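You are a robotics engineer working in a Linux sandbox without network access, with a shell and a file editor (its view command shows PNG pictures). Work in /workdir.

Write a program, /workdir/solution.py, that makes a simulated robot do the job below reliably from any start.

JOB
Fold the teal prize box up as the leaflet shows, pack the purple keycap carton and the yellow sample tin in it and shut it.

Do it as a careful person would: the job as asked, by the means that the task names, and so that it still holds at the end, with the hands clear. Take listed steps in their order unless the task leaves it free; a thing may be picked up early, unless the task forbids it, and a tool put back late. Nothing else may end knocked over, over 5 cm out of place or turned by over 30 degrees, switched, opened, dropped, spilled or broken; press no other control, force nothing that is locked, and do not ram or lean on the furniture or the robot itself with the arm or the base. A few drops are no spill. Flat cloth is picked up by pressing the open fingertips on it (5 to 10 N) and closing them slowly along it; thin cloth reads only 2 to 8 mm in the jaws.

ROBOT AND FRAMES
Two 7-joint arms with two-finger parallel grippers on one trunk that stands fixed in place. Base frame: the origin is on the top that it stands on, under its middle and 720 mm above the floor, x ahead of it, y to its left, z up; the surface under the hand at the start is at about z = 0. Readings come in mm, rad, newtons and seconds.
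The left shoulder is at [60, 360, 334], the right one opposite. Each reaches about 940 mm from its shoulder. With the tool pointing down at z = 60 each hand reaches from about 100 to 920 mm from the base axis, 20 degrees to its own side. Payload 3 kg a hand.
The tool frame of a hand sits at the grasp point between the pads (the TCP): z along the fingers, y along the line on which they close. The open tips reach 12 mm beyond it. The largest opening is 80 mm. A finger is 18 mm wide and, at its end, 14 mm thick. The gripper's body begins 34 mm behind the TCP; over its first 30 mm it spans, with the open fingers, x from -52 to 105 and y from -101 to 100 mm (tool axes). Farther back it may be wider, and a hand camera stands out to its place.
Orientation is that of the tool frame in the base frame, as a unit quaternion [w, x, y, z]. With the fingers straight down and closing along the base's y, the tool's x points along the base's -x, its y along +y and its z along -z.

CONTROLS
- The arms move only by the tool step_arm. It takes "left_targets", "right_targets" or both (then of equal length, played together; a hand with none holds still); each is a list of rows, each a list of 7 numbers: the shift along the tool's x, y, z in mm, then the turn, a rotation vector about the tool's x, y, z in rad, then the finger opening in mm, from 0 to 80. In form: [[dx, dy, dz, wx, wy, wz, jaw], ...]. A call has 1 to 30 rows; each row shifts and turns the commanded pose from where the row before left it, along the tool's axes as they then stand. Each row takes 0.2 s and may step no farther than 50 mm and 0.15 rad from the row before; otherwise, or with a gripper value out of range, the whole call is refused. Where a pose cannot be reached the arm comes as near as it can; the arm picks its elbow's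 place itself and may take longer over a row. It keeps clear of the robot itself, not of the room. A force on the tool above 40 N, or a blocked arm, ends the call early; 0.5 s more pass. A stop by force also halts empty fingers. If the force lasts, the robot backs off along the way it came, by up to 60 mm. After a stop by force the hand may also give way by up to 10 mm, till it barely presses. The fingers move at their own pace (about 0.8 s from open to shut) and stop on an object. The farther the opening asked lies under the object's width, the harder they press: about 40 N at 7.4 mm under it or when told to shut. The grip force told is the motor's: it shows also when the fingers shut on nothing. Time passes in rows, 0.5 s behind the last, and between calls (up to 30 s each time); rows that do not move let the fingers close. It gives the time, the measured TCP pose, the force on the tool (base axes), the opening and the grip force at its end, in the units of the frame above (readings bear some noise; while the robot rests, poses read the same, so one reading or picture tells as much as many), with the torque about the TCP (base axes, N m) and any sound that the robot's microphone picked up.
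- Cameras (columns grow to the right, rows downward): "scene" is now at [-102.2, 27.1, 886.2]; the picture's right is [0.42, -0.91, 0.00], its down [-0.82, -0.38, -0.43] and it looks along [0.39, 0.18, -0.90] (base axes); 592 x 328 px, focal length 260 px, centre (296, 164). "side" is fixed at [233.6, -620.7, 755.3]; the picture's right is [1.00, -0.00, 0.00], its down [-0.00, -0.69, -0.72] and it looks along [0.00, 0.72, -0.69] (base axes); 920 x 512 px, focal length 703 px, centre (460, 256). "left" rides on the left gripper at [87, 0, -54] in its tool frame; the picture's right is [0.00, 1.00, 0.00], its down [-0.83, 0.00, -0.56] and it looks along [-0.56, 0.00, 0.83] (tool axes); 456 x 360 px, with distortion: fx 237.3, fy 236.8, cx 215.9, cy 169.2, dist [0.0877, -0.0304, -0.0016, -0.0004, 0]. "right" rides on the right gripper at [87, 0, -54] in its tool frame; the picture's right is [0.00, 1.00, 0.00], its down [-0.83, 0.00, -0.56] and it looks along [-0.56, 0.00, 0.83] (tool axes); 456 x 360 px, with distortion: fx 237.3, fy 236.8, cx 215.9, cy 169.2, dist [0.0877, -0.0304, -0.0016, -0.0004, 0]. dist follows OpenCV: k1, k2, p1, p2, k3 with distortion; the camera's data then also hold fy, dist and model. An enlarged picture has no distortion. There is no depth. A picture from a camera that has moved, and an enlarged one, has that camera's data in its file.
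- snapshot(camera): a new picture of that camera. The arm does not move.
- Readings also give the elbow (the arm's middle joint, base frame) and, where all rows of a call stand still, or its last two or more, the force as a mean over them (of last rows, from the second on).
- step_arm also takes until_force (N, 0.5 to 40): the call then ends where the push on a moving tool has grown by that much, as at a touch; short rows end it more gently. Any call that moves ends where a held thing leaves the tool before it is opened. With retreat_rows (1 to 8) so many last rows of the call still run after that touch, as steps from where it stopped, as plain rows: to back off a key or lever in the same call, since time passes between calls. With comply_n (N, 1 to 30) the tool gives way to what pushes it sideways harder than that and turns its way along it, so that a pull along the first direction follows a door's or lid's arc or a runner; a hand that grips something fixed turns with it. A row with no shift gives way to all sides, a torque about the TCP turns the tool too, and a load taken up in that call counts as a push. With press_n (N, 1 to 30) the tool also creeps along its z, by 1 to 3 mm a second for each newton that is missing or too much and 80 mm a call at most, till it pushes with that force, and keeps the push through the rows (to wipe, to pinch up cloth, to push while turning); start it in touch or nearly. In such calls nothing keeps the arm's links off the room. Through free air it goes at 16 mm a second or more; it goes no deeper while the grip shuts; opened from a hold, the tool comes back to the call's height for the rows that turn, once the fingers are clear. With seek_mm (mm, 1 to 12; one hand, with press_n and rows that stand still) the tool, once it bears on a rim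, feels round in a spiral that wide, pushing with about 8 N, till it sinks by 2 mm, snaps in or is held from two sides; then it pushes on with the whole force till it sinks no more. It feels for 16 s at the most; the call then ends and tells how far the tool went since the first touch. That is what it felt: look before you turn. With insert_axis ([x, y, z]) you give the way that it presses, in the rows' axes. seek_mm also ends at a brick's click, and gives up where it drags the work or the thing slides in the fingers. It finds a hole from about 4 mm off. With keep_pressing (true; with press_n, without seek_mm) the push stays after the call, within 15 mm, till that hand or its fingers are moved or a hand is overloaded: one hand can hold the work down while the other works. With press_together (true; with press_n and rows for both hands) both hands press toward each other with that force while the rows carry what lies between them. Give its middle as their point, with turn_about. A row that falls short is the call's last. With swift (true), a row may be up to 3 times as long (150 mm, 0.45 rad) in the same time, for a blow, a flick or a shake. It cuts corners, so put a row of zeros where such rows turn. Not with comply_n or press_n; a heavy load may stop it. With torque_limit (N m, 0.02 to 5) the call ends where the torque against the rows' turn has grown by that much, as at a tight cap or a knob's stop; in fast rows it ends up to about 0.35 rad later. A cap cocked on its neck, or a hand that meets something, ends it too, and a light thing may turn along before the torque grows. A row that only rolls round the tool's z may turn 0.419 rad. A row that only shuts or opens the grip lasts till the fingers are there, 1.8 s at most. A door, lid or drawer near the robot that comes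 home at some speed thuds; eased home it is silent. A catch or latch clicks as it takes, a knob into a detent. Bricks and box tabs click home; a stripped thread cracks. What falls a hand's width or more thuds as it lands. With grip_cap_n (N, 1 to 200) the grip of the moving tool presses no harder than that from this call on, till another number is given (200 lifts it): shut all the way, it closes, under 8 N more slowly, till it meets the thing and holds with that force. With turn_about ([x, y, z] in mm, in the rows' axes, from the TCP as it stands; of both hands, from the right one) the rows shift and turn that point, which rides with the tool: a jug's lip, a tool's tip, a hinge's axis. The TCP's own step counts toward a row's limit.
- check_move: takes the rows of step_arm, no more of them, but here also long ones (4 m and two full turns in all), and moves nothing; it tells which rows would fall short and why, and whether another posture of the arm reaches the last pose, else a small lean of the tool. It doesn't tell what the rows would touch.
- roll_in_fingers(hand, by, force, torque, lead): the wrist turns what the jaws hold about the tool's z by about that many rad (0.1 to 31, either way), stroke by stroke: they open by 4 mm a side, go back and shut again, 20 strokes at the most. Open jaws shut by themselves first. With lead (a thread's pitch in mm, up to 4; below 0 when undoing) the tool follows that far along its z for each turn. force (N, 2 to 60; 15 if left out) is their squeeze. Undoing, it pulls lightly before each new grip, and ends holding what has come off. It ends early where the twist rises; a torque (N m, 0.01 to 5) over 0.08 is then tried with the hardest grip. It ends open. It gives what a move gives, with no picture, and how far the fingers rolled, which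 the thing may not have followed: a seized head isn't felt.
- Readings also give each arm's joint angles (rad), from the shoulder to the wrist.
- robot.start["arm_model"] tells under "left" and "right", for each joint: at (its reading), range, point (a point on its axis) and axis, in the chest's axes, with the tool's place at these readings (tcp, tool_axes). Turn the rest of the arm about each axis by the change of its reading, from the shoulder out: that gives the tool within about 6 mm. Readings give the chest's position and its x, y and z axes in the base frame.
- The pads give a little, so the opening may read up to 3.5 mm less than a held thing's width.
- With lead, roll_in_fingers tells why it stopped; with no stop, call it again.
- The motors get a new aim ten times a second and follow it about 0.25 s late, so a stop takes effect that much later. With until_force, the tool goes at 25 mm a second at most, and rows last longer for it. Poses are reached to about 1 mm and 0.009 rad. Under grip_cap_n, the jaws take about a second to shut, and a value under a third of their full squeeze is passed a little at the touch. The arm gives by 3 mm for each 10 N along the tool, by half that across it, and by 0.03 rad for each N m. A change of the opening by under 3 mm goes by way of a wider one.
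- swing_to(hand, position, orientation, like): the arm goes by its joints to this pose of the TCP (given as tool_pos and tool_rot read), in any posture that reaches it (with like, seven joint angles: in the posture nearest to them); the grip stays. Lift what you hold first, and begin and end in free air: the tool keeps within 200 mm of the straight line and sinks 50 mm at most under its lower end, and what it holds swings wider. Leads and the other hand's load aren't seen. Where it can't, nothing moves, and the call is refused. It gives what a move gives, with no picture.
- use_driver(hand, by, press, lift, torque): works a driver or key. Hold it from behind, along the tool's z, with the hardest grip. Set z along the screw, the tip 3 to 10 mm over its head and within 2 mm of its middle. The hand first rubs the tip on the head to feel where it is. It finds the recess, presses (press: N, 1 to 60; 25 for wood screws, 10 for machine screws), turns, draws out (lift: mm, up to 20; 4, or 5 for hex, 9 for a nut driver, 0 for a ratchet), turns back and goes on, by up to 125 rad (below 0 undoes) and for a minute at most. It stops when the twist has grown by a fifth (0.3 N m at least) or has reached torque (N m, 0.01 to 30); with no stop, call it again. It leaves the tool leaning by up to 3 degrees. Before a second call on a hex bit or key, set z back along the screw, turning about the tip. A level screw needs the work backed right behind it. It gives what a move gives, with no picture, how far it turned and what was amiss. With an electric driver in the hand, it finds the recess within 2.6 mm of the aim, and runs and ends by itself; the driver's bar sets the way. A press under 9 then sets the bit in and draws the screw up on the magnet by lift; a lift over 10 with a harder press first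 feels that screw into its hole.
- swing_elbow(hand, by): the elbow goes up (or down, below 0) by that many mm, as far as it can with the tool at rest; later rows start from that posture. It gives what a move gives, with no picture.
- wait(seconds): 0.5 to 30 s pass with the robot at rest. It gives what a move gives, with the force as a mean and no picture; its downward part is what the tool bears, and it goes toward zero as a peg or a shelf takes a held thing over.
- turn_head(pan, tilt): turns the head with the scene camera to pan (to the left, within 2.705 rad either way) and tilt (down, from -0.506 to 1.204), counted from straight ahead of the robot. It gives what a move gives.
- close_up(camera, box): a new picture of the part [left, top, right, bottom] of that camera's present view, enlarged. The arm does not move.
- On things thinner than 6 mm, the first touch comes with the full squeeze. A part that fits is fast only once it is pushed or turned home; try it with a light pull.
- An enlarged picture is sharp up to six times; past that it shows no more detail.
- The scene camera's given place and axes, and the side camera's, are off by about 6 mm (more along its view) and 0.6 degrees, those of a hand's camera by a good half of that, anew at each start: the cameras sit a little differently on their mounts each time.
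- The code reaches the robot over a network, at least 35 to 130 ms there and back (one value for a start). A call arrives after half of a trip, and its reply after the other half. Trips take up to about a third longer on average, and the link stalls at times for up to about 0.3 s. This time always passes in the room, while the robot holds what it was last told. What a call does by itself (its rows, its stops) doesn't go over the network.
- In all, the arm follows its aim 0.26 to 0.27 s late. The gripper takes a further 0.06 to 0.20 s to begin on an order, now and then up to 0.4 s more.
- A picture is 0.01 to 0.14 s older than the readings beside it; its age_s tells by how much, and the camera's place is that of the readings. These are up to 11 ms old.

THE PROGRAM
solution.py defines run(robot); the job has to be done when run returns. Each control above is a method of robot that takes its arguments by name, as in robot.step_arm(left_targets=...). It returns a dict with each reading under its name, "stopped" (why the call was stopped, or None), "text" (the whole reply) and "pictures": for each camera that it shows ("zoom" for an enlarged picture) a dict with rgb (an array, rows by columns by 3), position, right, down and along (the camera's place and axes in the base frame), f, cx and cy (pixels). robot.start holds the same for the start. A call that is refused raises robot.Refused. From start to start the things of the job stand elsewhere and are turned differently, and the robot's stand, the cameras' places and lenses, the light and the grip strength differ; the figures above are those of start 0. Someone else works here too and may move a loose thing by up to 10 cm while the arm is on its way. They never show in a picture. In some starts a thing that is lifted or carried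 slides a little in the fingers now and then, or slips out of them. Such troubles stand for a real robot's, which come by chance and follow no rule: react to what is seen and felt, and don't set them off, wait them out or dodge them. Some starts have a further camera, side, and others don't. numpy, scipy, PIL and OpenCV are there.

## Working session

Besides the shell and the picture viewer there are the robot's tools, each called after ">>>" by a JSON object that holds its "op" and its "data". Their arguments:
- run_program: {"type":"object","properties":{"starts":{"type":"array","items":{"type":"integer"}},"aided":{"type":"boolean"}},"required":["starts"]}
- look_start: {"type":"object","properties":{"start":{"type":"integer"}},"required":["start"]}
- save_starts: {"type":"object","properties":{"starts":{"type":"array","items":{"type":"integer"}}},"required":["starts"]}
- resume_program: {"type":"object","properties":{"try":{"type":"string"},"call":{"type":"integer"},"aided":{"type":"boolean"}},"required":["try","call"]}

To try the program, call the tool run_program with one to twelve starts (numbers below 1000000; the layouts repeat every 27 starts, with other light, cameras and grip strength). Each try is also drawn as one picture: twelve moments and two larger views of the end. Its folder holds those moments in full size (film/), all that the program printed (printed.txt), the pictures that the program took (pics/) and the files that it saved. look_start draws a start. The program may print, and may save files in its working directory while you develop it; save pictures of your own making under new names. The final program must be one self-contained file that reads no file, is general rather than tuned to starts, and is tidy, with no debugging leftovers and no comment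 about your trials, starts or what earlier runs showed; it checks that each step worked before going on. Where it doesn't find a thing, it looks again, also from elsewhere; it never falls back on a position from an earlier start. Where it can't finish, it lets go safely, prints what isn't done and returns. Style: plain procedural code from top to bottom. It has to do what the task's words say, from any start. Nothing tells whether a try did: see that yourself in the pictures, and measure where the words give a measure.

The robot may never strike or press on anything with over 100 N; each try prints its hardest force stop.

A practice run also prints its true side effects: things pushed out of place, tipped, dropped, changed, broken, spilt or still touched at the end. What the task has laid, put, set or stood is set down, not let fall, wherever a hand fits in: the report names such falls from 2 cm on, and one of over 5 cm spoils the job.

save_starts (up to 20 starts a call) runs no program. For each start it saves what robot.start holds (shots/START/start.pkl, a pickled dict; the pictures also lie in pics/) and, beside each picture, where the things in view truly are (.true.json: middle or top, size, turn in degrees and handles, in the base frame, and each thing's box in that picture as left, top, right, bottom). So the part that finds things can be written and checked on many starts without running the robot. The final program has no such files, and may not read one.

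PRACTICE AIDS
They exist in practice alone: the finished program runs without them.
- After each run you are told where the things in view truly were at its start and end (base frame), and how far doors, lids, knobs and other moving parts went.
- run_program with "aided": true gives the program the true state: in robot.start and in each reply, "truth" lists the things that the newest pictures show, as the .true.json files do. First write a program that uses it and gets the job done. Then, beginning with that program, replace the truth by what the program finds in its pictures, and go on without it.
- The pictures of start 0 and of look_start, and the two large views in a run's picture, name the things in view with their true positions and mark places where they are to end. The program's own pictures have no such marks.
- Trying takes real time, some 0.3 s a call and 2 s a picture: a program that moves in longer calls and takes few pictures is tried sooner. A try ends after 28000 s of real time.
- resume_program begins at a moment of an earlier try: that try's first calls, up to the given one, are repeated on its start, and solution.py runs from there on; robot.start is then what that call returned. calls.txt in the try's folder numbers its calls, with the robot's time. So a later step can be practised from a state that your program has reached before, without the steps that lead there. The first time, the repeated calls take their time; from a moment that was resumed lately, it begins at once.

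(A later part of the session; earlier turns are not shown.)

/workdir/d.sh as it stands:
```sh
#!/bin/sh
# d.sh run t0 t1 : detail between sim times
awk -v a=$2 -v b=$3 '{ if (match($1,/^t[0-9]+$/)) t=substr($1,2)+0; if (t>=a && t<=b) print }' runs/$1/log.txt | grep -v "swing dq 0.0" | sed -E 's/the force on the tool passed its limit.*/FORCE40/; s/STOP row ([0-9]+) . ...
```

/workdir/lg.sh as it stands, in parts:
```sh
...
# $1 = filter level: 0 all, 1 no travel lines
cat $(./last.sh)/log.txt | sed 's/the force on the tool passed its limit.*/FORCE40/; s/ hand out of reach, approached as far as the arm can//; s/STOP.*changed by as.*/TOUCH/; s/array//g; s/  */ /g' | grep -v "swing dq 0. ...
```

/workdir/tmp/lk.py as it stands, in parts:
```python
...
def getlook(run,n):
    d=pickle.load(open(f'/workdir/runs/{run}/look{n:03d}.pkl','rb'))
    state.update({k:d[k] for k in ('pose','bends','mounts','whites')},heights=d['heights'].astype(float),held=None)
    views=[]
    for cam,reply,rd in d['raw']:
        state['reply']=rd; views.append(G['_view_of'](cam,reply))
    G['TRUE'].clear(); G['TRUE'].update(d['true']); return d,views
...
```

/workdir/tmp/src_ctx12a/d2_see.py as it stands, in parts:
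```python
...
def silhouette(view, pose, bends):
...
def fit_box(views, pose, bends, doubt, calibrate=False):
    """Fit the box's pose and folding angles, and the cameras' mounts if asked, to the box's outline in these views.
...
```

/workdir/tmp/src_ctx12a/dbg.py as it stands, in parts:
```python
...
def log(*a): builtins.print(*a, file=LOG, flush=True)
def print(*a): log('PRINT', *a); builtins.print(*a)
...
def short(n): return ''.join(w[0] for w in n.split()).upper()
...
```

```bash
cd /workdir && for r in runs/07[4-7]_*; do awk -v r=$r '/^PLAN inner/{on=1;n=0} on&&/> pinched/&&n==0{pre=$0;n=1} on&&/^  t[0-9]+ /{a=b;b=c;c=$0} on&&/> rolled/{print r; print "  " pre; print "  " a; print "  " b; print "  " c; print "  " $0; on=0}' $r/log.txt | sed -E 's/ +/ /g; s/@.*//; s/L[BL][EW]=[-0-9]+ //g; s/R[BL][EW]=[-0-9]+ //g; s/ j [0-9.]+//' | head -6 | tr '\n' '|' | cut -c1-420; echo; done | grep rolled
```

```text
runs/075_start1| > pinched FW=22 IW=1 LFE=83 LS=76 RFE=84 RS=90 WT=1 | t677 r [-60.8 -97.7 102.7] e [-0.8 -2.3 -0.1] F [-1.7 -4.8 -0.3] | t684 r [-59.5 -70.2 46.6] e [0.5 1.7 3.1] F [2.3 3.1 5. ] | t686 r [-59.7 -77.1 25.5] e [0.3 1.4 1.3] F [0.4 1.5 3.1] | > rolled FW=90 IW=57 LFE=90 LS=91 RFE=90 RS=90 WT=98 |
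runs/075_start19| > pinched FW=21 LFE=83 LS=90 L=-1 RFE=84 RS=82 WT=1 | t698 r [ 60.1 -96.8 101.7] e [ 0.1 -2.3 -1. ] F [ 1.1 -4.5 0.7] | t704 r [ 60.3 -71.9 42.4] e [0.3 1.9 0.7] F [-1.2 3.2 2.8] | t707 r [ 59.6 -77.9 25.7] e [-0.4 0.6 1.5] F [0.7 2.5 3.2] | > rolled FW=89 IW=64 LFE=90 LS=90 L=-1 RFE=90 RS=90 WT=96 |
runs/075_start20| > pinched FW=20 LFE=85 LS=90 RFE=82 RS=75 WT=1 | t765 l [ 60.3 -99.2 103.4] e [ 0.3 -1.7 0.4] F [ 2.6 -4. 0.9] | t771 l [ 60. -68.6 47. ] e [0. 1.5 1.6] F [-0.1 1.3 4.1] | t774 l [ 59.7 -78.3 25.1] e [-0.3 0.2 0.9] F [-1.3 2.2 2.8] | > rolled FW=90 IW=59 LFE=90 LS=90 RFE=90 RS=90 WT=98 |
runs/075_start7| > pinched FW=21 LFE=84 LS=90 RFE=84 RS=82 WT=1 | t808 l [ 61.7 -96.5 102.9] e [ 1.7 -1.1 0.1] F [ 0.8 -5.8 0. ] | t814 l [ 60.2 -71. 44.7] e [0.2 0.8 1.2] F [-0.6 0.7 3.6] | t817 l [ 60. -77.8 24.6] e [0. 0.7 0.4] F [0.4 1.6 2.2] | > rolled FW=89 IW=61 LFE=90 LS=90 RFE=90 RS=89 WT=92 |
runs/076_start28| > pinched FW=17 IW=0 LFE=82 LS=78 RFE=82 RS=90 WT=1 | t677 r [ -59.5 -101.4 103.5] e [ 0.5 -1. 0.4] F [ 1.1 -3. 3.2] | t684 r [-59.3 -64.1 57.6] e [ 0.7 4.4 10.1] F [ 0.3 1.9 19.7] | t687 r [-58.5 -70.8 35.8] e [ 1.5 7.7 11.6] F [ 0.6 8.8 20.3] | > rolled FW=89 IW=109 LFE=89 LS=84 RFE=90 RS=90 WT=32 |
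runs/076_start34| > pinched FW=20 LFE=83 LS=90 RFE=85 RS=82 WT=1 | t798 r [ 61.1 -98.6 103.2] e [ 1.1 -1.1 0.2] F [ 1.4 -3.8 -0.2] | t804 r [ 59.8 -69.3 47.2] e [-0.2 0.8 1.8] F [-0.3 1.9 4.7] | t806 r [ 60.6 -77.7 24.7] e [0.6 0.8 0.5] F [-0.2 1.6 2.7] | > rolled FW=90 IW=58 LFE=90 LS=90 RFE=90 RS=90 WT=98 |
runs/076_start46| > pinched FW=12 LFE=83 LS=81 L=-1 RFE=75 RS=89 WT=1 | t693 r [ -60.7 -100.2 104.8] e [-0.7 0.2 1.7] F [-0.2 -3.4 3. ] | t699 r [-61.6 -65.6 52.8] e [-1.6 2.9 5.3] F [0. 1.5 7.6] | t702 r [-59.9 -75.1 28.5] e [0.1 3.4 4.3] F [1.1 2.7 4.6] | > rolled FW=89 IW=107 LFE=90 LS=86 L=-1 RFE=90 RS=89 WT=52 |
runs/076_start47| > pinched FW=20 IW=1 LFE=84 LS=81 RFE=83 RS=90 WT=1 | t714 l [-60.9 -96.2 102.7] e [-0.9 -1.7 -0. ] F [-2.9 -4. -0.5] | t721 l [-59.9 -72.3 43.3] e [0.1 1.4 1.6] F [0.3 1.8 2.8] | t723 l [-60.1 -77.4 25.6] e [-0.1 1.1 1.4] F [-0.7 2.1 1.8] | > rolled FW=89 IW=98 LFE=89 LS=87 RFE=90 RS=90 WT=57 |
runs/077_start57| > pinched FW=18 LFE=84 LS=82 RFE=83 RS=90 WT=1 | t612 l [-61.1 -98.5 102.9] e [-1.1 -1. -0.1] F [-1.4 -3.8 -0.7] | t619 l [-60. -70.1 46.7] e [-0. 0.1 1.3] F [0.9 1.6 4. ] | t622 l [-59.8 -78.2 26. ] e [0.2 0.3 1.8] F [-0.8 1.5 2.2] | > rolled FW=89 IW=58 LFE=90 LS=90 RFE=90 RS=90 WT=97 |
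runs/077_start58| > pinched FW=20 LFE=82 LS=90 RFE=85 RS=81 WT=1 | t793 r [ 60.5 -96.2 103.1] e [ 0.5 -1.7 0.4] F [ 1.3 -5.1 -0.7] | t800 r [ 60.5 -72.8 44. ] e [0.5 1. 2.3] F [-0.2 2.1 3.1] | t802 r [ 60. -78.9 25.6] e [-0. -0.4 1.4] F [0.2 2.3 2.1] | > rolled FW=89 IW=65 LFE=90 LS=90 RFE=90 RS=89 WT=91 |
runs/077_start60| > pinched FW=21 LFE=84 LS=82 RFE=83 RS=90 WT=1 | t625 l [-61.1 -97. 102.4] e [-1.1 -2.4 -0.3] F [-2.5 -5.4 0.1] | t632 l [-60.6 -72.9 40.7] e [-0.6 0.8 -1. ] F [0.5 2.2 1.3] | t634 l [-60.8 -79. 24.1] e [-0.8 -0.5 -0.1] F [0.8 0.7 2.1] | > rolled FW=89 IW=62 LFE=90 LS=90 RFE=90 RS=90 WT=96 |
runs/077_start64| > pinched FW=19 IW=1 LFE=82 LS=90 RFE=83 RS=80 WT=1 | t786 r [ 60.8 -96.4 103.7] e [ 0.8 -1. 0.9] F [ 1.1 -5.3 0.4] | t792 r [ 62.1 -69.6 53.4] e [2.1 2.2 9.9] F [-1.4 4. 29.2] | t795 r [ 60.8 -77.3 29. ] e [0.8 1.2 4.8] F [-0.9 3.3 11.6] | > rolled FW=89 IW=110 LFE=90 LS=90 RFE=90 RS=85 WT=38 |
runs/077_start65| > pinched FW=19 IW=1 LFE=83 LS=83 RFE=82 RS=90 WT=1 | t767 l [-60.1 -96.1 102.8] e [-0.1 -1.5 0.1] F [-2.1 -4.5 1. ] | t774 l [-59.8 -72.5 43.3] e [0.2 1.2 1.6] F [-0.3 2.5 4.3] | t776 l [-58.6 -77.8 24.9] e [1.4 0.7 0.7] F [0.8 1.8 1.4] | > rolled FW=89 IW=60 LFE=90 LS=90 RFE=90 RS=90 WT=97 |
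runs/077_start67| > pinched FW=19 IW=1 LFE=81 LS=90 RFE=84 RS=81 WT=1 | t726 l [ 60.4 -96.4 102.5] e [ 0.4 -1. -0.3] F [ 1.2 -3.1 0.3] | t732 l [ 59.5 -68.2 52.4] e [-0.5 3.7 8.9] F [-0.9 2.2 13.5] | t734 l [ 59.5 -74.9 30.9] e [-0.5 3.6 6.7] F [0.3 3.9 9.9] | > rolled FW=89 IW=108 LFE=90 LS=90 RFE=89 RS=85 WT=38 |
```

```bash
cd /workdir && sed -n 421,440p runs/077_start64/log.txt | cut -c1-200; cat src/x_roll.py; ls runs/077_start64 | head -20; cat runs/077_start64/calls.txt | awk '$0~/t ?=? ?78[0-9]/' | head
```

```text
PLAN inner wall 19 t 756.1 [ 320.4 -241.3   19.9] {'holder': ('left', array([0., 0., 0.]), array([ 0. ,  0.9, -0.5]), array([ 0. , -0.5, -0.9])), 'worker': ('right', array([ 45., -55.,   0.]), array([
  t759 l swing dq 0.01 e [-0.1 -0.2  0.4] 
  t761 l swing dq 0.10 e [ 0.4 -0.5 -0.2] 
  t764 l swing dq 0.06 e [ 0.2 -0.   0.3] 
  t766 r swing dq 0.01 e [0.3 0.2 0. ] 
  t767 l [-89.3  53.8 105.2] e [ 0.2 -0.2  0.2] F [0.3 1.3 1.2] j 43.9  
  t769 r [  60.2 -236.5   85.1] e [ 0.2 -0.3  0.1] F [-0.3 -0.8 -0.4] j 58.1  
LOOK 31 hover pic 58 share 0.98 len 644 moved [-1.7 -1.2 -0.1] err [-2.  -0.3 -0.2] 
  t770 l [-89.5  64.2  65.7] e [-0.  -1.8 -0.1] F [-0.2 -0.3 -0.3] j 43.9  
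  t772 l [-89.7  55.3  45.2] e [-0.2  1.3  0.2] F [-0.3  0.7  0.1] j 43.9  
  t774 l [-89.7  55.3  45.3] e [-0.2  1.3  0.3] F [-0.1  0.4  0.5] j 2.5  
    > pinched FW=19 IW=1 LBE=84 LFE=82 LS=90 RBE=82 RFE=83 RS=80 WT=1 @[[320, -242, 2], 20, 0] 
  t776 l [-89.7  54.8  45.1] e [-0.2  0.8  0. ] F [ 1.3  7.  18.9] j 2.5  
  t777 r [  60.4 -235.6   48.4] e [ 0.4  0.6 -0.6] F [ 0.7 -0.6  0.2] j 58.1  
  t778 r [  59.8 -236.5   29.3] e [-0.2 -0.3  0.3] F [ 0.2  0.3 -0.1] j 58.1  
  t779 r [  61.  -230.8   30.5] e [ 1.  -1.8  1.5] F [ 0.8 -3.   0.9] j 57.0  
  t786 r [ 60.8 -96.4 103.7] e [ 0.8 -1.   0.9] F [ 1.1 -5.3  0.4] j 56.8  
  t792 r [ 62.1 -69.6  53.4] e [2.1 2.2 9.9] F [-1.4  4.  29.2] j 59.1  
  t795 r [ 60.8 -77.3  29. ] e [0.8 1.2 4.8] F [-0.9  3.3 11.6] j 58.8  
    > rolled FW=89 IW=110 LBE=84 LFE=90 LS=90 RBE=82 RFE=90 RS=85 WT=38 @[[322, -244, 1], 20, 0] 


def setup(robot):
    state.update(robot=robot, random=np.random.default_rng(0), clicks=0, held=None, pose=np.zeros(3), bends={},
                 prizes={}, heights=np.zeros(SHAPE[:2]), mounts=np.zeros((3, 6)), whites=np.ones((3, 3), 'f4'))
    note(robot.start)
    state['aim'] = {hand: tool_pose(hand) for hand in HANDS}
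    state['jaw'] = {hand: float(np.clip(round(reading(hand, 'opening').item()), 0, 80)) for hand in HANDS}
    state['passed'], state['refused'] = ({hand: [] for hand in HANDS} for _ in range(2))
    for c in CAMERAS: absorb(robot.snapshot(camera=c))
    state['pose'] = true_pose(); state['bends'] = true_bends()


def matching(step):
    def off(hand, o):
        p, R = on_box(*o['keys'][0]); return np.linalg.norm((p - aim(hand)[0])[:2]) + 100 * np.abs(R - aim(hand)[1]).sum()
    plan = {}
    for name in ('holder', 'worker'):
        cands = [(h, o) for h in HANDS for o in step[name] if name == 'holder' or h != plan['holder']['hand'] and o['shift'][0] * plan['holder']['keys'][1][0][0] < 0]
        hand, o = min(cands, key=lambda x: off(*x)); plan[name] = dict(o, hand=hand); log(name, hand, off(hand, o))
    return plan


def run(robot):
    global travel, check_box
    setup(robot); ang('start')
    state['pose'] = state['pose'] + pose_axes(state['pose']) @ ERR
    state['bends']['front wall'] = max(state['bends']['front wall'], 16)
    plan = matching(roll_step(state['bends']))
    travel = check_box = lambda *a: None
    for role in plan.values(): role['q'] = [HOME]
    try:
        take_places(plan); roll_front(plan); leave_places(plan)
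    except Trouble as why:
        print(why); back_off()
    note(robot.wait(seconds=1)); log([reading(h, 'mean force') for h in HANDS]); ang('end')
calls.txt
film
film.png
full.txt
log.txt
look001.pkl
look002.pkl
look003.pkl
look004.pkl
look005.pkl
look006.pkl
look007.pkl
look008.pkl
look009.pkl
look010.pkl
look011.pkl
look012.pkl
look013.pkl
look014.pkl
look015.pkl
```

```bash
cd /workdir && python3 - <<'E'
import re,glob
for r in sorted(glob.glob('runs/07[5-7]_*')):
    out=[];name=None
    for l in open(r+'/log.txt'):
        if l.startswith('PLAN'):
            name=''.join(w[0] for w in re.match(r'PLAN ([a-z ]+)',l)[1].split()).upper()
            if name=='IW': break
        m=re.match(r'\s+> (peak|done|forked)',l)
        if m and name:
            a=dict(re.findall(r'\b([LR]S|[LR][FB]E)=(-?\d+)',l)); s=name[0]+'S'
            if name=='FW': out.append(f"FW:{a.get('LS')}/{a.get('RS')}")
            elif name[1]=='S': out.append((name+' ' if m[1]=='peak' else '')+str(a.get(s)))
            else: out.append((name+' ' if m[1]=='forked' else '')+str(a.get(s)))
    print(r[5:],' '.join(out))
E
```

```text
075_start1 RS 137 81 LS 137 81 LBE 81 78 78 RBE 81 78 77 LFE 78 77 76 RFE 79 77 77 FW:76/82
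075_start19 LS 137 81 RS 138 82 RFE 81 77 76 LFE 81 77 76 LBE 81 77 77 RBE 82 75 75 FW:81/82
075_start20 LS 138 82 RS 138 82 LFE 80 75 75 LBE 79 78 77 RFE 81 77 77 RBE 78 77 75 FW:82/75
075_start7 LS 136 80 RS 138 81 RBE 81 77 77 LFE 80 76 76 LBE 77 75 75 RFE 79 78 78 FW:80/82
076_start28 RS 139 82 LS 138 82 LBE 82 77 76 RBE 82 76 76 LFE 79 78 78 RFE 78 76 75 FW:78/83
076_start34 LS 136 80 RS 138 82 RBE 82 80 79 LFE 80 77 77 LBE 78 76 76 RFE 79 78 77 FW:80/82
076_start46 LS 138 81 RS 138 82 RFE 82 81 80 LFE 81 76 76 LBE 82 76 77 RBE 82 76 76 FW:81/82
076_start47 LS 137 81 RS 139 82 LFE 81 76 76 LBE 78 77 76 RFE 81 78 77 RBE 79 79 78 FW:82/78
077_start57 LS 138 81 RS 137 81 LFE 81 77 78 RFE 81 78 78 LBE 82 77 76 RBE 80 76 76 FW:82/76
077_start58 RS 137 81 LS 137 81 LFE 81 77 78 LBE 79 76 76 RFE 81 75 75 RBE 78 76 76 FW:76/82
077_start60 LS 138 81 RS 137 81 LFE 81 79 77 RFE 81 79 78 LBE 82 76 76 RBE 80 78 76 FW:82/76
077_start62 
077_start64 LS 137 81 RS 136 80 LBE 81 77 76 RFE 80 77 78 LFE 81 77 77 RBE 78 77 78 FW:81/81
077_start65 RS 134 79 LS 139 83 RFE 79 76 77 RBE 81 77 76 LFE 82 78 82 LBE 82 79 79 FW:83/79
077_start66 RS 138 82 LS 136 80 LBE 80 77 76 RFE 82 78 79 RBE 80 78 78
077_start67 LS 137 81 RS 136 80 LFE 81 77 77 RFE 80 78 78 LBE 79 78 77 RBE 80 76 76 FW:77/81
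```

```bash
cd /workdir && grep -h "out of reach" runs/07[4-7]_*/full.txt | cut -c1-260 | sort | uniq -c | sort -rn | head -20; grep -B22 "out of reach" runs/077_start64/full.txt | grep "^t:\|right_joint\|right_tool_pos" | head; grep -n "^LOW\|^HIGH\|def slack" -A3 src/a_kin.py | head -20;  ./s.sh 077_start57 230 | tail -22
```

```text
      2 left hand out of reach, approached as far as the arm can: row 1 (row 1: the arm would meet the other arm; short by 30.0 mm and 0.0 rad)
      2 left hand out of reach, approached as far as the arm can: row 1 (row 1: the arm can't take that pose from this posture; short by 0.0 mm and 0.052 rad)
      1 right hand out of reach, approached as far as the arm can: row 1 (row 1: the arm can't take that pose from this posture; short by 0.0 mm and 0.0 rad)
      1 left hand out of reach, approached as far as the arm can: row 3 (row 3: the arm would meet the other arm; short by 22.0 mm and 0.0 rad)
      1 left hand out of reach, approached as far as the arm can: row 1 (row 1: the arm would meet the other arm; short by 26.0 mm and 0.0 rad)
      1 left hand out of reach, approached as far as the arm can: row 1 (row 1: the arm would meet the other arm; short by 24.0 mm and 0.0 rad)
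t: 807.1
right_tool_pos: [399.3, -286.0, 26.5]
right_joint angles: [0.311, 0.284, -0.126, 2.838, -0.22, 0.009, 0.07]
34:LOW = np.array([-2.862, -1.728, -2.862, 0.105, -2.862, -0.576, -3.648])
35:HIGH = np.array([2.862, 1.728, 2.862, 3.037, 2.862, 3.124, 2.077])
36-LINKS = np.array([[0, 0, 0], [0, 0, 0], [82.5, 0, 316], [-82.5, 0, 384], [0, 0, 0], [-88, 0, 107], [0, 0, 100.]])
37-BALLS = [np.array(link, float) for link in (
38-    [(0, -70, 0, 62), (0, -15, 0, 62)],
--
103:def slack(q):
104-    """How far the joints are from their ends, as a rough distance at the tool."""
105-    return 250 * np.minimum(q - LOW, HIGH - q).min(-1)
106-
LOOK 43 hover pic 85 share 1.00 len 322 moved [-0.9 -3.8 0.4] err [-0.9 -2.6 0.2] 
LOOK 44 park pic 87 share 0.98 len 2660 moved [ 1.3 -1.9 0. ] err [-1. -0.7 -0.1] 
PLACE [360. 180. -10.] score 20 effort 551 room 41 free 3248 good 28
SLIDE right left side 16 [360. 180. -10.]
LOOK 45 hover pic 88 share 0.98 len 1316 moved [2.1 2.7 0.4] err [0.6 2.6 0.3] 
LOOK 46 park pic 89 share 1.00 len 1722 moved [ 1. -2.1 -0.4] err [-0.2 -1.3 -0.4] 
PLAN lid 20 t 1157.0 [360.4 178.5 -10.3]
LOOK 47 hover pic 91 share 0.93 len 2142 moved [-0.3 4.3 0.2] err [-0.8 3.7 -0.1] 
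 t1190 r [ -0. -79.7 69.9] e [0. 0. 0.] F [-0. 0.2 0.1] j 55.7 STOP row 2 (right hand): the force on the tool passed its limit 
PRINT lid: the right hand was stopped or fell short
LOOK 48 park pic 94 share 0.75 len 3416 moved [ 1.3 -3. -0.3] err [-0.5 -0.6 -0.5] {'BW': (50, 50, 43.6), 'L': (40, 39, 18.9), 'LF': (56, 54, 58.8)}
LOOK 49 park pic 94 share 0.75 len 3416 moved [ 1.3 -3. -0.3] err [-0.5 -0.6 -0.5] {'BW': (50, 50, 43.6), 'L': (40, 39, 18.9), 'LF': (56, 54, 58.8)}
LOOK 50 park pic 94 share 0.75 len 3416 moved [ 1.4 -3. -0.4] err [-0.5 -0.6 -0.5] {'RLW': (98, 101, 94.9)}
PLAN lid 24 t 1208.6 [361.1 178.6 -10.4]
LOOK 51 hover pic 96 share 0.48 len 1806 moved [-0.1 4. 0.1] err [-1. 4.5 -0.3] 
 t1237 l [ 2.5 168.8 105.2] e [0. 0. 0.] F [0.6 1. 2.7] j 55.9 STOP row 6 (left hand): the force on the tool passed its limit a 
PRINT lid: the left hand was stopped or fell short
LOOK 52 park pic 99 share 0.80 len 3654 moved [ 0.7 -4.3 -0. ] err [-0.5 -0.9 -0.4] {'BW': (26, 24, 14.9), 'L': (10, 11, 26.5), 'LF': (56, 56, 58.7)}
PLAN lid 14 t 1250.7 [361.4 177.8 -10.4]
LOOK 53 hover pic 101 share 0.85 len 2030 moved [-0.1 3.2 -0.1] err [-0.8 3.8 -0.5] 
LOOK 54 park pic 104 share 0.99 len 4494 moved [ 0.9 1.9 -0.2] err [ 0.1 -1. 0.3] {'BW': (89, 89, 87.8), 'L': (93, 92, 94.9), 'LF': (85, 85, 84.0)}
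PRINT The box is folded, packed and shut.
```

```bash
cd /workdir && ./d.sh 077_start57 1175 1325 190; grep -B24 -A3 "out of reach" runs/077_start64/full.txt | cut -c1-200
```

```text
 t1176 r [ -0.3 -79.5 69.7] e [-0.3 0.6 0. ] F [-0.7 -0. 0.7] j 55.7 TOUCH 8
 t1178 r [ -0.3 -79.1 69.4] e [-0.3 1.1 0. ] F [-2.1 -1.4 13.4] j 55.7 
 t1180 l [ -0.8 279.8 66.1] e [-0.8 1.5 -0.1] F [-0.5 0.1 -0.1] j 0.1 
 t1185 l [ -2.3 41.9 154.8] e [-2.3 0.8 0.2] F [1.1 2.3 1. ] j 0.1 
 > 120 BW=90 FW=90 IW=90 LBE=84 LFE=90 LLW=97 LS=89 L=28 LF=58 RBE=85 RFE=90 RLW=95 RS=90 WT=89 @[[361, 179, 2], -10, 0] 
 t1187 l [ -0.7 67.6 113.6] e [-0.7 1. 0.6] F [1.3 0.2 2.8] j 56.2 
 t1190 l [-0.2 66.2 91.5] e [-0.2 -0.3 0.2] F [-0.9 -0.1 1.5] j 56.4 
 > lid 46 BW=90 FW=90 IW=90 LBE=90 LFE=90 LLW=97 LS=89 L=45 LF=58 RBE=90 RFE=90 RLW=95 RS=90 WT=89 @[[361, 179, 2], -10, 0] 
 t1190 r [ -0. -79.7 69.9] e [0. 0. 0.] F [-0. 0.2 0.1] j 55.7 STOP row 2 FORCE40
PRINT lid: the right hand was stopped or fell short
 t1192 l [ 1. 67.2 239.1] e [ 1.2 0.6 -1.3] F [0.8 0. 0.2] j 55.9 
 t1194 r [ -3. -79.8 243. ] e [-2.9 -0. 2.6] F [-0.9 -0.1 -0.3] j 55.5 
LOOK 48 park pic 94 share 0.75 len 3416 moved [ 1.3 -3. -0.3] err [-0.5 -0.6 -0.5] {'BW': (50, 50, 43.6), 'L': (40, 39, 18.9), 'LF': (56, 54, 58.8)}
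LOOK 49 park pic 94 share 0.75 len 3416 moved [ 1.3 -3. -0.3] err [-0.5 -0.6 -0.5] {'BW': (50, 50, 43.6), 'L': (40, 39, 18.9), 'LF': (56, 54, 58.8)}
LOOK 50 park pic 94 share 0.75 len 3416 moved [ 1.4 -3. -0.4] err [-0.5 -0.6 -0.5] {'RLW': (98, 101, 94.9)}
PLAN lid 24 t 1208.6 [361.1 178.6 -10.4] {'holder': ('right', ([0., 0., 0.]), ([ 0. , -0.8, -0.6]), ([ 0. , 0.6, -0.8])), 'worker': ('left', ([0., 0., 0.]), ([-1., 0., 0.]), ([ 0. , -0.6, -0
 t1224 r [ -0.4 -80.1 114.7] e [-0.4 0. -0.2] F [0.4 0.5 0. ] j 55.5 
 t1225 l [ 0.2 172.2 244.4] e [ 0.2 0.1 -0.1] F [-0.2 0.2 -0.3] j 55.9 
LOOK 51 hover pic 96 share 0.48 len 1806 moved [-0.1 4. 0.1] err [-1. 4.5 -0.3] 
 t1227 r [ -1.5 -79.7 93.4] e [-1.5 0.5 -0.5] F [-0.1 0.2 -0.3] j 55.5 
 t1228 r [ 1.8 -79.4 74.4] e [1.8 0.8 0.5] F [-0.7 -0. -0.1] j 55.5 
 t1231 r [ 1. -81.6 68.9] e [ 1. -1.5 0. ] F [ 0.8 -0.8 0.2] j 55.5 TOUCH 11
 t1233 r [ 1. -81. 68.7] e [ 1. -0.9 0. ] F [-2.8 -2. 15.6] j 55.5 
 t1235 l [ 2.1 176.6 100.5] e [2.1 4.4 5.5] F [-0.1 12.2 19.4] j 55.9 
 t1237 l [ 2.5 168.8 105.2] e [0. 0. 0.] F [0.6 1. 2.7] j 55.9 STOP row 6 FORCE40
PRINT lid: the left hand was stopped or fell short
 t1239 l [ 3.9 167.7 244.2] e [ 1.4 -1.1 -0.3] F [1. 0.1 0. ] j 55.9 
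 t1240 r [ 2.5 -84.1 240.3] e [ 1. -1.8 -4.2] F [ 0.7 0. -0.4] j 55.5 
 t1241 r [ 0.7 -81.6 245.4] e [-0.7 0.7 0.9] F [0.2 0.6 0.7] j 55.5 
LOOK 52 park pic 99 share 0.80 len 3654 moved [ 0.7 -4.3 -0. ] err [-0.5 -0.9 -0.4] {'BW': (26, 24, 14.9), 'L': (10, 11, 26.5), 'LF': (56, 56, 58.7)}
PLAN lid 14 t 1250.7 [361.4 177.8 -10.4] {'holder': ('right', ([0., 0., 0.]), ([ 0. , -0.8, -0.6]), ([ 0. , 0.6, -0.8])), 'worker': ('left', ([0., 0., 0.]), ([-1., 0., 0.]), ([ 0. , -0.6, -0
 t1264 r [ 0.1 -80.3 115.2] e [ 0.1 -0.1 0.3] F [ 0.1 0. -0.1] j 55.5 
 t1266 l [ -0.4 291.3 186.7] e [-0.4 -0.2 -0.5] F [-0.3 -0.3 0.8] j 0.0 
LOOK 53 hover pic 101 share 0.85 len 2030 moved [-0.1 3.2 -0.1] err [-0.8 3.8 -0.5] 
 t1267 r [ -2. -80.5 92.6] e [-2. -0.4 -1.3] F [ 0.6 0.8 -0.4] j 55.5 
 t1268 r [ 1.3 -80.2 74.1] e [ 1.3 -0.1 0.2] F [0.8 0. 0.9] j 55.5 
 t1271 r [ 1.8 -80.1 70. ] e [1.8 0. 0. ] F [0.4 0.9 0.4] j 55.5 TOUCH 9
 t1273 r [ 2. -80.1 69.5] e [2. 0. 0.] F [-2. 0.4 12.3] j 55.5 
 t1275 l [ -0.1 273.2 79.5] e [-0.1 0.7 0.1] F [-0.4 0.5 -0.1] j 0.0 
 t1280 l [ -0.6 43.3 156.8] e [-0.6 2.2 2.2] F [-4.1 8.3 10.3] j 0.0 
 > 120 BW=66 FW=90 IW=91 LBE=85 LFE=90 LLW=97 LS=89 L=57 LF=59 RBE=85 RFE=90 RLW=95 RS=90 WT=88 @[[362, 177, 2], -10, 0] 
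 t1282 l [ 0.7 65.4 114.3] e [ 0.7 -1.1 1.3] F [-0.9 0.6 5.4] j 56.9 
 t1285 l [ 1.4 67.2 99.3] e [1.4 0.7 8. ] F [-1.5 1.5 24.1] j 58.4 
 > lid 46 BW=77 FW=90 IW=91 LBE=96 LFE=90 LLW=94 LS=89 L=57 LF=59 RBE=95 RFE=90 RLW=92 RS=90 WT=88 @[[362, 177, 1], -10, 0] 
 t1286 r [ 2.9 -136.3 127.4] e [ 2.9 -1.1 -7.5] F [ 0.6 -0.5 0. ] j 55.5 
 > off BW=79 FW=90 IW=91 LBE=98 LFE=90 LLW=94 LS=89 L=57 LF=59 RBE=98 RFE=90 RLW=93 RS=90 WT=88 @[[362, 177, 2], -10, 0] 
 t1289 l [-0. 66. 71.] e [-0. -0.6 1. ] F [1.1 0.1 1.4] j 56.5 
 > lid 63 BW=87 FW=90 IW=91 LBE=90 LFE=90 LLW=95 LS=91 L=65 LF=58 RBE=90 RFE=90 RLW=94 RS=91 WT=88 @[[362, 177, 2], -10, 0] 
 t1290 r [ -0. -84.9 116.5] e [-0. 0.4 1.7] F [1.4 0.4 0.6] j 55.5 
 t1294 r [ -0.8 -68.9 101.2] e [-0.8 -0.5 1.8] F [ 0.7 -3.5 -0.4] j 56.1 
 > bent BW=85 FW=90 IW=91 LBE=89 LFE=90 LLW=95 LS=91 L=69 LF=101 RBE=89 RFE=90 RLW=94 RS=91 WT=88 @[[362, 179, 2], -11, 0] 
 t1295 r [ -0.4 -68.8 96.2] e [-0.4 -0.7 3.1] F [-0.4 -4.5 1.7] j 56.0 
 t1296 l [-0. 67.1 68.9] e [-0. 0.6 2.4] F [0.6 0.3 6.2] j 56.8 
 > lid 67 BW=85 FW=90 IW=91 LBE=89 LFE=90 LLW=95 LS=91 L=71 LF=103 RBE=89 RFE=90 RLW=94 RS=91 WT=88 @[[362, 180, 2], -11, 0] 
 t1297 r [ -0.2 -70.4 90.3] e [-0.2 -0.2 2.6] F [-0.7 -2.9 1.6] j 56.0 
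 t1298 l [ 0.1 67.4 66.4] e [0.1 0.9 3.1] F [-1.8 2. 7.9] j 56.8 
 > lid 71 BW=85 FW=90 IW=91 LBE=89 LFE=90 LLW=95 LS=91 L=73 LF=100 RBE=89 RFE=90 RLW=94 RS=91 WT=88 @[[363, 181, 2], -11, 0] 
 t1300 r [ -0.6 -73.3 80.6] e [-0.6 -0.3 2.8] F [ 1.2 -2.7 2. ] j 55.7 
 t1301 l [ 0.3 67.6 62.2] e [0.3 1. 2.7] F [-1.4 1.2 6.9] j 56.8 
 > lid 76 BW=86 FW=90 IW=91 LBE=90 LFE=90 LLW=95 LS=91 L=77 LF=97 RBE=90 RFE=90 RLW=94 RS=91 WT=88 @[[363, 182, 2], -11, 0] 
 t1302 r [ -0.3 -74.8 79. ] e [-0.3 0.3 1.8] F [-0.3 -1.7 -1.1] j 55.8 
 t1303 l [ 0.4 67. 58. ] e [0.4 0.4 2.9] F [-0.9 1.9 7.3] j 56.9 
 > lid 82 BW=87 FW=90 IW=91 LBE=90 LFE=90 LLW=95 LS=91 L=82 LF=93 RBE=90 RFE=90 RLW=94 RS=91 WT=88 @[[363, 182, 2], -11, 0] 
 t1304 r [ -0.7 -99.3 123.8] e [-0.7 0.9 1.6] F [-0.5 0.5 -0.1] j 55.8 
 > let go BW=87 FW=90 IW=91 LBE=90 LFE=90 LLW=95 LS=91 L=83 LF=93 RBE=90 RFE=90 RLW=94 RS=91 WT=88 @[[363, 181, 2], -11, 0] 
 t1305 l [ 0.5 66. 53.4] e [ 0.5 -0.6 1.8] F [-0.3 -0.6 3. ] j 56.9 
 > lid 87 BW=87 FW=90 IW=91 LBE=90 LFE=90 LLW=95 LS=91 L=87 LF=91 RBE=90 RFE=90 RLW=94 RS=91 WT=88 @[[363, 181, 2], -11, 0] 
 t1306 l [-0.6 66.7 49.1] e [-0.6 0.1 1. ] F [ 0.7 -0.5 2.9] j 56.8 
 > lid 92 BW=88 FW=90 IW=91 LBE=90 LFE=90 LLW=95 LS=91 L=92 LF=87 RBE=90 RFE=90 RLW=94 RS=91 WT=88 @[[363, 181, 2], -11, 0] 
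 t1308 r [ 0.2 -49.2 103.2] e [ 0.2 -0. -0.7] F [-0.4 -0.6 0.3] j 55.8 
 t1310 r [ -1.4 -49. 85.6] e [-1.4 0.2 1.7] F [ 0.5 -0.1 0.4] j 55.8 
 > half BW=88 FW=90 IW=91 LBE=90 LFE=90 LLW=95 LS=91 L=92 LF=87 RBE=90 RFE=90 RLW=94 RS=91 WT=88 @[[363, 181, 2], -11, 0] 
 t1314 r [ -1.2 -47.7 65.4] e [-1.2 1.4 0. ] F [-0.1 -0.9 0.8] j 55.8 TOUCH 18
 > pressed -6.5 BW=88 FW=90 IW=91 LBE=90 LFE=90 LLW=95 LS=91 L=95 LF=84 RBE=90 RFE=90 RLW=94 RS=91 WT=89 @[[363, 182, 2], -11, 0] 
 t1321 r [ -1.4 -48.4 115. ] e [-1.4 0.8 -0.4] F [ 1. 0.2 -0.3] j 55.8 
 t1323 l [-0.8 66.9 54.1] e [-0.8 0.4 1. ] F [-0.2 0.2 -0.5] j 56.3 
 t1324 l [-0.3 92.5 79.3] e [-0.3 1. 1.2] F [-0.1 -0. -1.7] j 56.3 
 > clear BW=88 FW=90 IW=91 LBE=90 LFE=90 LLW=95 LS=91 L=95 LF=84 RBE=90 RFE=90 RLW=94 RS=91 WT=89 @[[363, 182, 2], -11, 0] 
right_elbow: [225.1, -320.1, 614.1]
right joints allow a turn about the tool's z of: [2.967, -4.363]
chest position: [0.1, -0.2, 333.9]
chest axes: [[1.0, 0.0, 0.0001], [0.0, 1.0, -0.0001], [-0.0001, 0.0001, 1.0]]
head pan, tilt: [-0.002, 1.201] 

t: 807.1
left_tool_pos: [220.3, -224.1, 44.6]
left_tool_rot: [0.218, 0.556, 0.787, -0.152]
left_contact_force: [5.3, -3.5, 19.9]
left_still pressing with: 20
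left_wrist_torque: [0.05, -0.15, -0.24]
left_opening: 3.0
left_grip_force: 22.8
left_joint angles: [1.407, 0.661, -0.084, 2.26, 0.049, -0.314, 0.073]
left_elbow: [105.7, 106.0, 534.4]
right_tool_pos: [399.3, -286.0, 26.5]
right_tool_rot: [0.008, -0.17, 0.985, -0.018]
right_contact_force: [-2.0, 1.2, -1.9]
right_wrist_torque: [-0.13, -0.24, -0.01]
right_opening: 37.4
right_grip_force: 18.4
right_joint angles: [0.311, 0.284, -0.126, 2.838, -0.22, 0.009, 0.07]
right_elbow: [225.1, -320.1, 614.1]
right hand out of reach, approached as far as the arm can: row 1 (row 1: the arm can't take that pose from this posture; short by 0.0 mm and 0.0 rad)
right joints allow a turn about the tool's z of: [2.967, -4.363]
chest position: [0.1, -0.2, 333.9]
chest axes: [[1.0, 0.0, 0.0001], [0.0, 1.0, -0.0001], [-0.0001, 0.0001, 1.0]]
```

```bash
cd /workdir && python3 - <<'E'
import re,glob
for r in sorted(glob.glob('runs/07[4-7]_*')):
    T=open(r+'/full.txt').read().split('\n\n')
    log=open(r+'/log.txt').read().split('\n')
    calls=open(r+'/calls.txt').read().split('\n')
    for i,b in enumerate(T):
        if 'passed its limit' in b or '0.052 rad' in b:
            t=float(re.search(r't: ([\d.]+)',b)[1]); m=re.search(r'(stopped.*|.*out of reach.*)',b)[0]
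            h='left' if 'left hand' in m else 'right'
            g=lambda b,k: re.search(h+'_'+k+r': (.*)',b)[1]
            plan=[l for l in log if l.startswith('PLAN') and float(re.search(r' t ([\d.]+)',l)[1])<=t][-1]
            print(r[5:],t,plan[5:22],'|',m[:34],re.findall(r'at (\d+) N',m),'| before',g(T[i-1],'contact_force'),g(T[i-1],'tool_pos'),'after',g(b,'tool_pos'),g(b,'opening'),'keep' if h+'_still' in T[i-1] else '')
E
grep -n "118[7-9]\|119[0-2]" runs/077_start57/calls.txt | cut -c1-300
```

```text
074_start0 998.7 back wall 15 t 94 | stopped in row 21 (right hand): th ['52'] | before [-0.2, 0.3, -0.4] [298.9, 106.7, 45.5] after [248.9, 258.6, 46.4] 2.4 
074_start0 1244.9 back wall 15 t 94 | left hand out of reach, approached [] | before [3.2, -3.0, 3.2] [318.7, 448.2, 46.9] after [319.0, 447.8, 47.2] 30.0 
074_start0 1297.9 back wall 15 t 94 | stopped in row 6 (right hand): the ['58'] | before [-0.8, 0.3, 0.5] [223.4, 210.5, 47.1] after [195.8, 190.0, 49.8] 2.2 
074_start0 1328.5 back wall 15 t 94 | stopped in row 4 (right hand): the ['58'] | before [0.4, 0.1, -0.7] [198.0, 188.6, 45.4] after [184.7, 185.7, 47.3] 2.8 
074_start0 1631.2 lid flap 11 t 156 | left hand out of reach, approached [] | before [6.6, -3.2, 1.7] [340.0, 423.5, 47.0] after [339.9, 422.6, 47.1] 29.9 
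074_start9 161.7 right side 17 t 1 | stopped in row 23 (right hand): th ['40'] | before [4.9, -2.9, 26.5] [325.5, -270.6, 17.6] after [325.6, -270.9, 18.1] 76.0 keep
076_start34 810.8 inner wall 16 t 7 | stopped in row 6 (left hand): the  ['40'] | before [-0.1, 1.9, 19.4] [230.3, -148.8, 44.8] after [229.8, -148.3, 44.8] 2.4 keep
076_start46 248.9 right front ear 2 | stopped (right hand): the force on ['40'] | before [-0.9, -9.2, 24.8] [198.4, 185.9, 15.0] after [198.9, 186.2, 15.4] 75.6 keep
077_start57 1190.5 lid 20 t 1157.0 [ | stopped in row 2 (right hand): the ['40'] | before [-0.9, -0.6, 13.4] [346.5, 102.8, 69.4] after [346.5, 102.2, 69.9] 55.7 keep
077_start57 1236.6 lid 24 t 1208.6 [ | stopped in row 6 (left hand): the  ['43'] | before [2.1, 12.0, 19.4] [395.3, 353.9, 100.5] after [394.3, 346.2, 105.2] 55.9 
077_start58 1253.8 purple keycap car | stopped in row 19 (left hand): the ['40'] | before [0.1, 0.8, -0.2] [320.1, 108.2, 25.2] after [319.7, 107.3, 12.4] 69.4 
077_start64 859.9 inner wall 19 t 8 | stopped in row 26 (right hand): th ['42'] | before [0.7, -0.6, 0.4] [429.6, -357.0, 84.7] after [405.1, -286.6, 66.3] 76.8 
077_start64 982.4 inner wall 22 t 9 | stopped in row 12 (right hand): th ['42'] | before [6.5, -18.3, 26.0] [368.7, -199.9, 22.9] after [367.9, -199.9, 22.6] 32.7 
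077_start64 1043.1 inner wall 19 t 1 | stopped in row 3 (right hand): the ['40'] | before [-8.8, -4.7, 23.9] [368.8, -201.3, 31.6] after [359.9, -197.6, 26.9] 44.0 
077_start64 1145.0 inner wall 29 t 1 | stopped in row 2 (right hand): the ['48'] | before [2.8, -17.2, 32.6] [457.0, -276.8, 61.7] after [457.5, -276.3, 63.6] 55.1 
077_start66 531.8 front wall 17 t 4 | stopped in row 18 (left hand): the ['41'] | before [-2.6, -1.5, 0.0] [406.9, -100.9, 47.6] after [432.5, -151.5, 131.3] 2.9 
630:630 1187.2 s step_arm
631:631 1189.6 s step_arm
632:632 1190.5 s step_arm
633:633 1192.1 s step_arm
```

```bash
cd /workdir && cat > tmp/t40.py <<'E'
exec(open('/workdir/tmp/lk.py').read().split("if __name__")[0])
import glob,re
def sc(views,pose,bends,outs):
    s=np.zeros(len(outs))
    for view in views:
        size = np.minimum((view['origin'][2] - 30) / np.maximum(-view['rays'][..., 2], 0.3) / view['focal'][0], 4)
        worth = np.where(view['teal'] > 0, 1, -1) * view['clear'] * np.kron(size ** 2, np.ones((4, 4)))
        s+=[worth[silhouette(view,pose,bends|o)].sum() for o in outs]
    return s
res={}
for r in sorted(glob.glob('/workdir/runs/07[67]_*')):
    run=r.split('/')[-1]
    for l in open(r+'/log.txt'):
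        if l.startswith('LOOK') and 'park' in l and '{' in l:
            n=int(l.split()[1]); d,views=getlook(run,n); o=d['outcome']
            if len(views)!=3 or len(o)>8: continue
            f=fit_box(views,d['pose'],d['bends']|o,20)
            s=sc(views,f['pose'],d['bends'],[o,{}]); k=short(list(o)[0]) if len(o)==1 else 'many'
            res.setdefault(k[1:] if k[0] in 'LR' and k!='LF' else k,[]).append(int(s[0]-s[1]))
for k,v in res.items(): print(k,sorted(v))
E
timeout 550 python3 tmp/t40.py
```

```text
S [487, 1014, 13263, 16880, 18100, 18641, 18728, 18818, 18891, 19316, 19749, 20017, 20061, 20137, 20204, 21035, 21302, 21842, 23378, 25656, 26519, 26700, 26882, 27351]
BE [120, 144, 144, 164, 188, 248, 377, 383, 998, 1089, 1107, 1158, 1239, 1277, 1313, 1451, 1451, 1501, 1559, 1571, 1635, 1807, 1832, 2340]
FE [-12, 15, 68, 84, 95, 329, 364, 436, 615, 864, 989, 1006, 1070, 1243, 1479, 1495, 1541, 1577, 1632, 1740, 1798, 1803]
FW [12, 1258, 4154, 4322, 5831, 6221, 7202, 7202, 7931, 8235, 8530, 11604, 11760]
many [0, 13602, 13602, 23722, 24063, 24247, 25514, 25514, 25912, 26156, 26962, 27468, 32437, 58683, 58777, 58777, 65620, 66215, 83025, 86346, 86346, 89880, 95480, 99682, 129882, 167204]
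LW [-141, 0, 150, 5317, 5787, 6925, 7446, 7980, 8096, 8567, 8874, 8912, 9644, 10085, 10120, 10143, 10200, 11326, 11577, 11642, 11933]
LF [-1996, -453, 7388, 8622, 9240, 9597, 10805, 11237, 11336, 12131, 15619]
BW [28274]
```

```bash
cd /workdir && sed -n 28,136p src/a_kin.py; grep -B26 -m1 "would meet" runs/077_start62/full.txt | grep "joint ang\|tool_pos"
```

```text
# ---------------------------------------------------------------- the arms

MIRROR = {'right': np.array([1., 1., 1.]), 'left': np.array([1., -1., 1.])}
SHOULDER = np.array([60., -360., 334.])
LOW = np.array([-2.862, -1.728, -2.862, 0.105, -2.862, -0.576, -3.648])
HIGH = np.array([2.862, 1.728, 2.862, 3.037, 2.862, 3.124, 2.077])
LINKS = np.array([[0, 0, 0], [0, 0, 0], [82.5, 0, 316], [-82.5, 0, 384], [0, 0, 0], [-88, 0, 107], [0, 0, 100.]])
BALLS = [np.array(link, float) for link in (
    [(0, -70, 0, 62), (0, -15, 0, 62)],
    [(0, 70, 0, 62), (0, 0, 105, 60), (0, 0, 170, 60)],
    [(0, 0, 230, 60), (40, 25, 280, 56), (82, 55, 316, 56)],
    [(0, -55, 0, 56), (-45, -20, 50, 58), (-82, 0, 105, 58)],
    [(0, 0, -220, 57), (0, 35, -165, 48), (0, 70, -110, 40), (0, 82, -58, 40), (0, 80, 0, 50), (0, 30, 0, 50)],
    [(0, -8, 0, 48), (-45, 0, 0, 48), (-86, 0, -36, 47), (-88, 0, 20, 47)],
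    [(0, 0, -38, 48), (0, 0, 5, 46), (0, -72, 38, 35), (0, -28, 38, 35), (0, 28, 38, 35), (0, 72, 38, 35),
     (86, 0, 40, 25), (55, 0, 12, 24), (-35, 0, 38, 23), (0, -20, 82, 20), (0, 20, 82, 20), (0, 0, 100, 14)])]
RADII = np.concatenate([link[:, 3] for link in BALLS])
FIRST_FREE, FIRST_WRIST, FIRST_HAND = 5, 15, 21
WIDE = RADII + 7 * (np.arange(len(RADII)) <= FIRST_HAND)
TIP = 12.2
PAD = np.array([8.6, 14.5])
BODY = np.array([[[-24, -101, -100], [24, 101, -34]], [[-52, -20, -80], [-24, 20, -44]],
                 [[75, -24, -90], [105, 24, -45]], [[24, -20, -110], [75, 20, -70]]], float)


def spin(R, angle, about_z):
    c, s = np.cos(angle)[..., None], np.sin(angle)[..., None]
    x, y, z = R[..., 0], R[..., 1], R[..., 2]
    axes = [c * x + s * y, c * y - s * x, z] if about_z else [c * x - s * z, y, c * z + s * x]
    return np.stack(np.broadcast_arrays(*axes), -1)


def chain(hand, q):
    """Tool position, tool axes, covering balls and Jacobian at joint angles q."""
    m = MIRROR[hand]
    R = np.broadcast_to(np.eye(3), q.shape[:-1] + (3, 3))
    p = np.broadcast_to(SHOULDER, q.shape[:-1] + (3,))
    pivots, axes, balls = [], [], []
    for i in range(7):
        pivots.append(p)
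        axes.append(R[..., 1 if i % 2 else 2])
        R = spin(R, q[..., i], i % 2 == 0)
        balls.append(p[..., None, :] + BALLS[i][:, :3] @ R.swapaxes(-1, -2))
        p = p + R @ LINKS[i]
    axes = np.stack(axes, -2) * m
    lever = (p[..., None, :] - np.stack(pivots, -2)) * m / 1000
    jacobian = np.concatenate([np.cross(axes, lever), axes], -1).swapaxes(-1, -2) * m[1]
    return p * m, R * m * m[:, None], np.concatenate(balls, -2) * m, jacobian


def posture(hand, p, R, twist):
    """Joint angles for a tool pose; twist swings the forearm out of the plane through the shoulder."""
    m = MIRROR[hand]
    R = R * m * m[:, None]
    d = p * m - 207 * R[..., 2] - SHOULDER
    q7 = np.arctan2((d * R[..., 1]).sum(-1), -(d * R[..., 0]).sum(-1)) + twist
    q7 = wrapped(q7 + np.pi / 4) - np.pi / 4
    R6 = spin(R, -q7, True)
    w = np.einsum('...i,...ij->...j', d + 88 * R6[..., 0], R6)
    bend = ((w * w).sum(-1) - 326.59 ** 2 - 392.76 ** 2) / (2 * 326.59 * 392.76)
    q4 = 0.467 + np.arccos(np.clip(bend, -1, 1))
    wx = 82.5 * np.cos(q4) - 316 * np.sin(q4) - 82.5
    wz = 82.5 * np.sin(q4) + 316 * np.cos(q4) + 384
    q5 = np.arcsin(np.clip(-w[..., 1] / wx, -1, 1))
    q6 = (np.arctan2(np.cos(q5) * wx, wz) - np.arctan2(w[..., 0], w[..., 2]) + 2) % (2 * np.pi) - 2
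    R3 = spin(spin(spin(R6, -q6, False), -q5, True), -q4, False)
    both = [np.stack([np.arctan2(s * R3[..., 1, 2], s * R3[..., 0, 2]), s * np.arccos(np.clip(R3[..., 2, 2], -1, 1)),
                      np.arctan2(s * R3[..., 2, 1], -s * R3[..., 2, 0]), q4, q5, q6, q7], -1) for s in (1, -1)]
    wound = [np.abs(q[..., [0, 2]]).max(-1) for q in both]
    q = np.where((wound[0] <= wound[1])[..., None], *both)
    return np.where(((np.abs(bend) < 0.97) & (np.abs(q5) < 1.4))[..., None], q, 9.)


def slack(q):
    """How far the joints are from their ends, as a rough distance at the tool."""
    return 250 * np.minimum(q - LOW, HIGH - q).min(-1)


def follow(hand, q, p, R):
    """Joint angles that the arm takes when it steps from q to a nearby tool pose."""
    for _ in range(3):
        p0, R0, _, jacobian = chain(hand, q)
        E = R @ R0.swapaxes(-1, -2)
        turn = np.stack([E[..., 2, 1] - E[..., 1, 2], E[..., 0, 2] - E[..., 2, 0], E[..., 1, 0] - E[..., 0, 1]], -1) / 2
        error = np.concatenate([(p - p0) / 1000, turn], -1)[..., None]
        back = jacobian.swapaxes(-1, -2)
        q = q + (back @ np.linalg.solve(jacobian @ back + 1e-4 * np.eye(6), error))[..., 0]
    return q


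def tool(camera_side, lean=(0, 0, 0)):
    """Fingers down, camera toward camera_side, wrist leaning toward lean by its length in degrees."""
    x = np.asarray(camera_side, float)
    return turned(np.cross(UP, lean), 1) @ np.column_stack([x, np.cross(-UP, x), -UP])


def tip_corners(R, jaw):
    return np.array([[x * PAD[0], y * (PAD[1] + jaw / 2), TIP] for x in (-1, 1) for y in (-1, 1)]) @ R.T


def tip_at(point, R, jaw=0., toward=None):
    """Tool position that puts the fingertips' lowest part at point, with their middle or their leading edge."""
    corners = tip_corners(R, jaw)
    offset = np.append(corners.mean(0)[:2], corners[:, 2].min())
    if toward is not None:
        offset = offset + toward * ((corners - offset) @ toward).max()
    return point - offset
left_joint angles: [0.613, 1.452, 1.147, 1.257, -1.318, 1.211, -1.246]
right_tool_pos: [248.6, -780.9, 406.4]
right_joint angles: [-1.117, -0.304, -0.03, 2.204, -0.009, 1.244, -0.496]
left_tool_pos: [252.1, -341.9, 73.8]
left_joint angles: [0.571, 1.349, 1.185, 1.332, -1.253, 1.26, -1.244]
```

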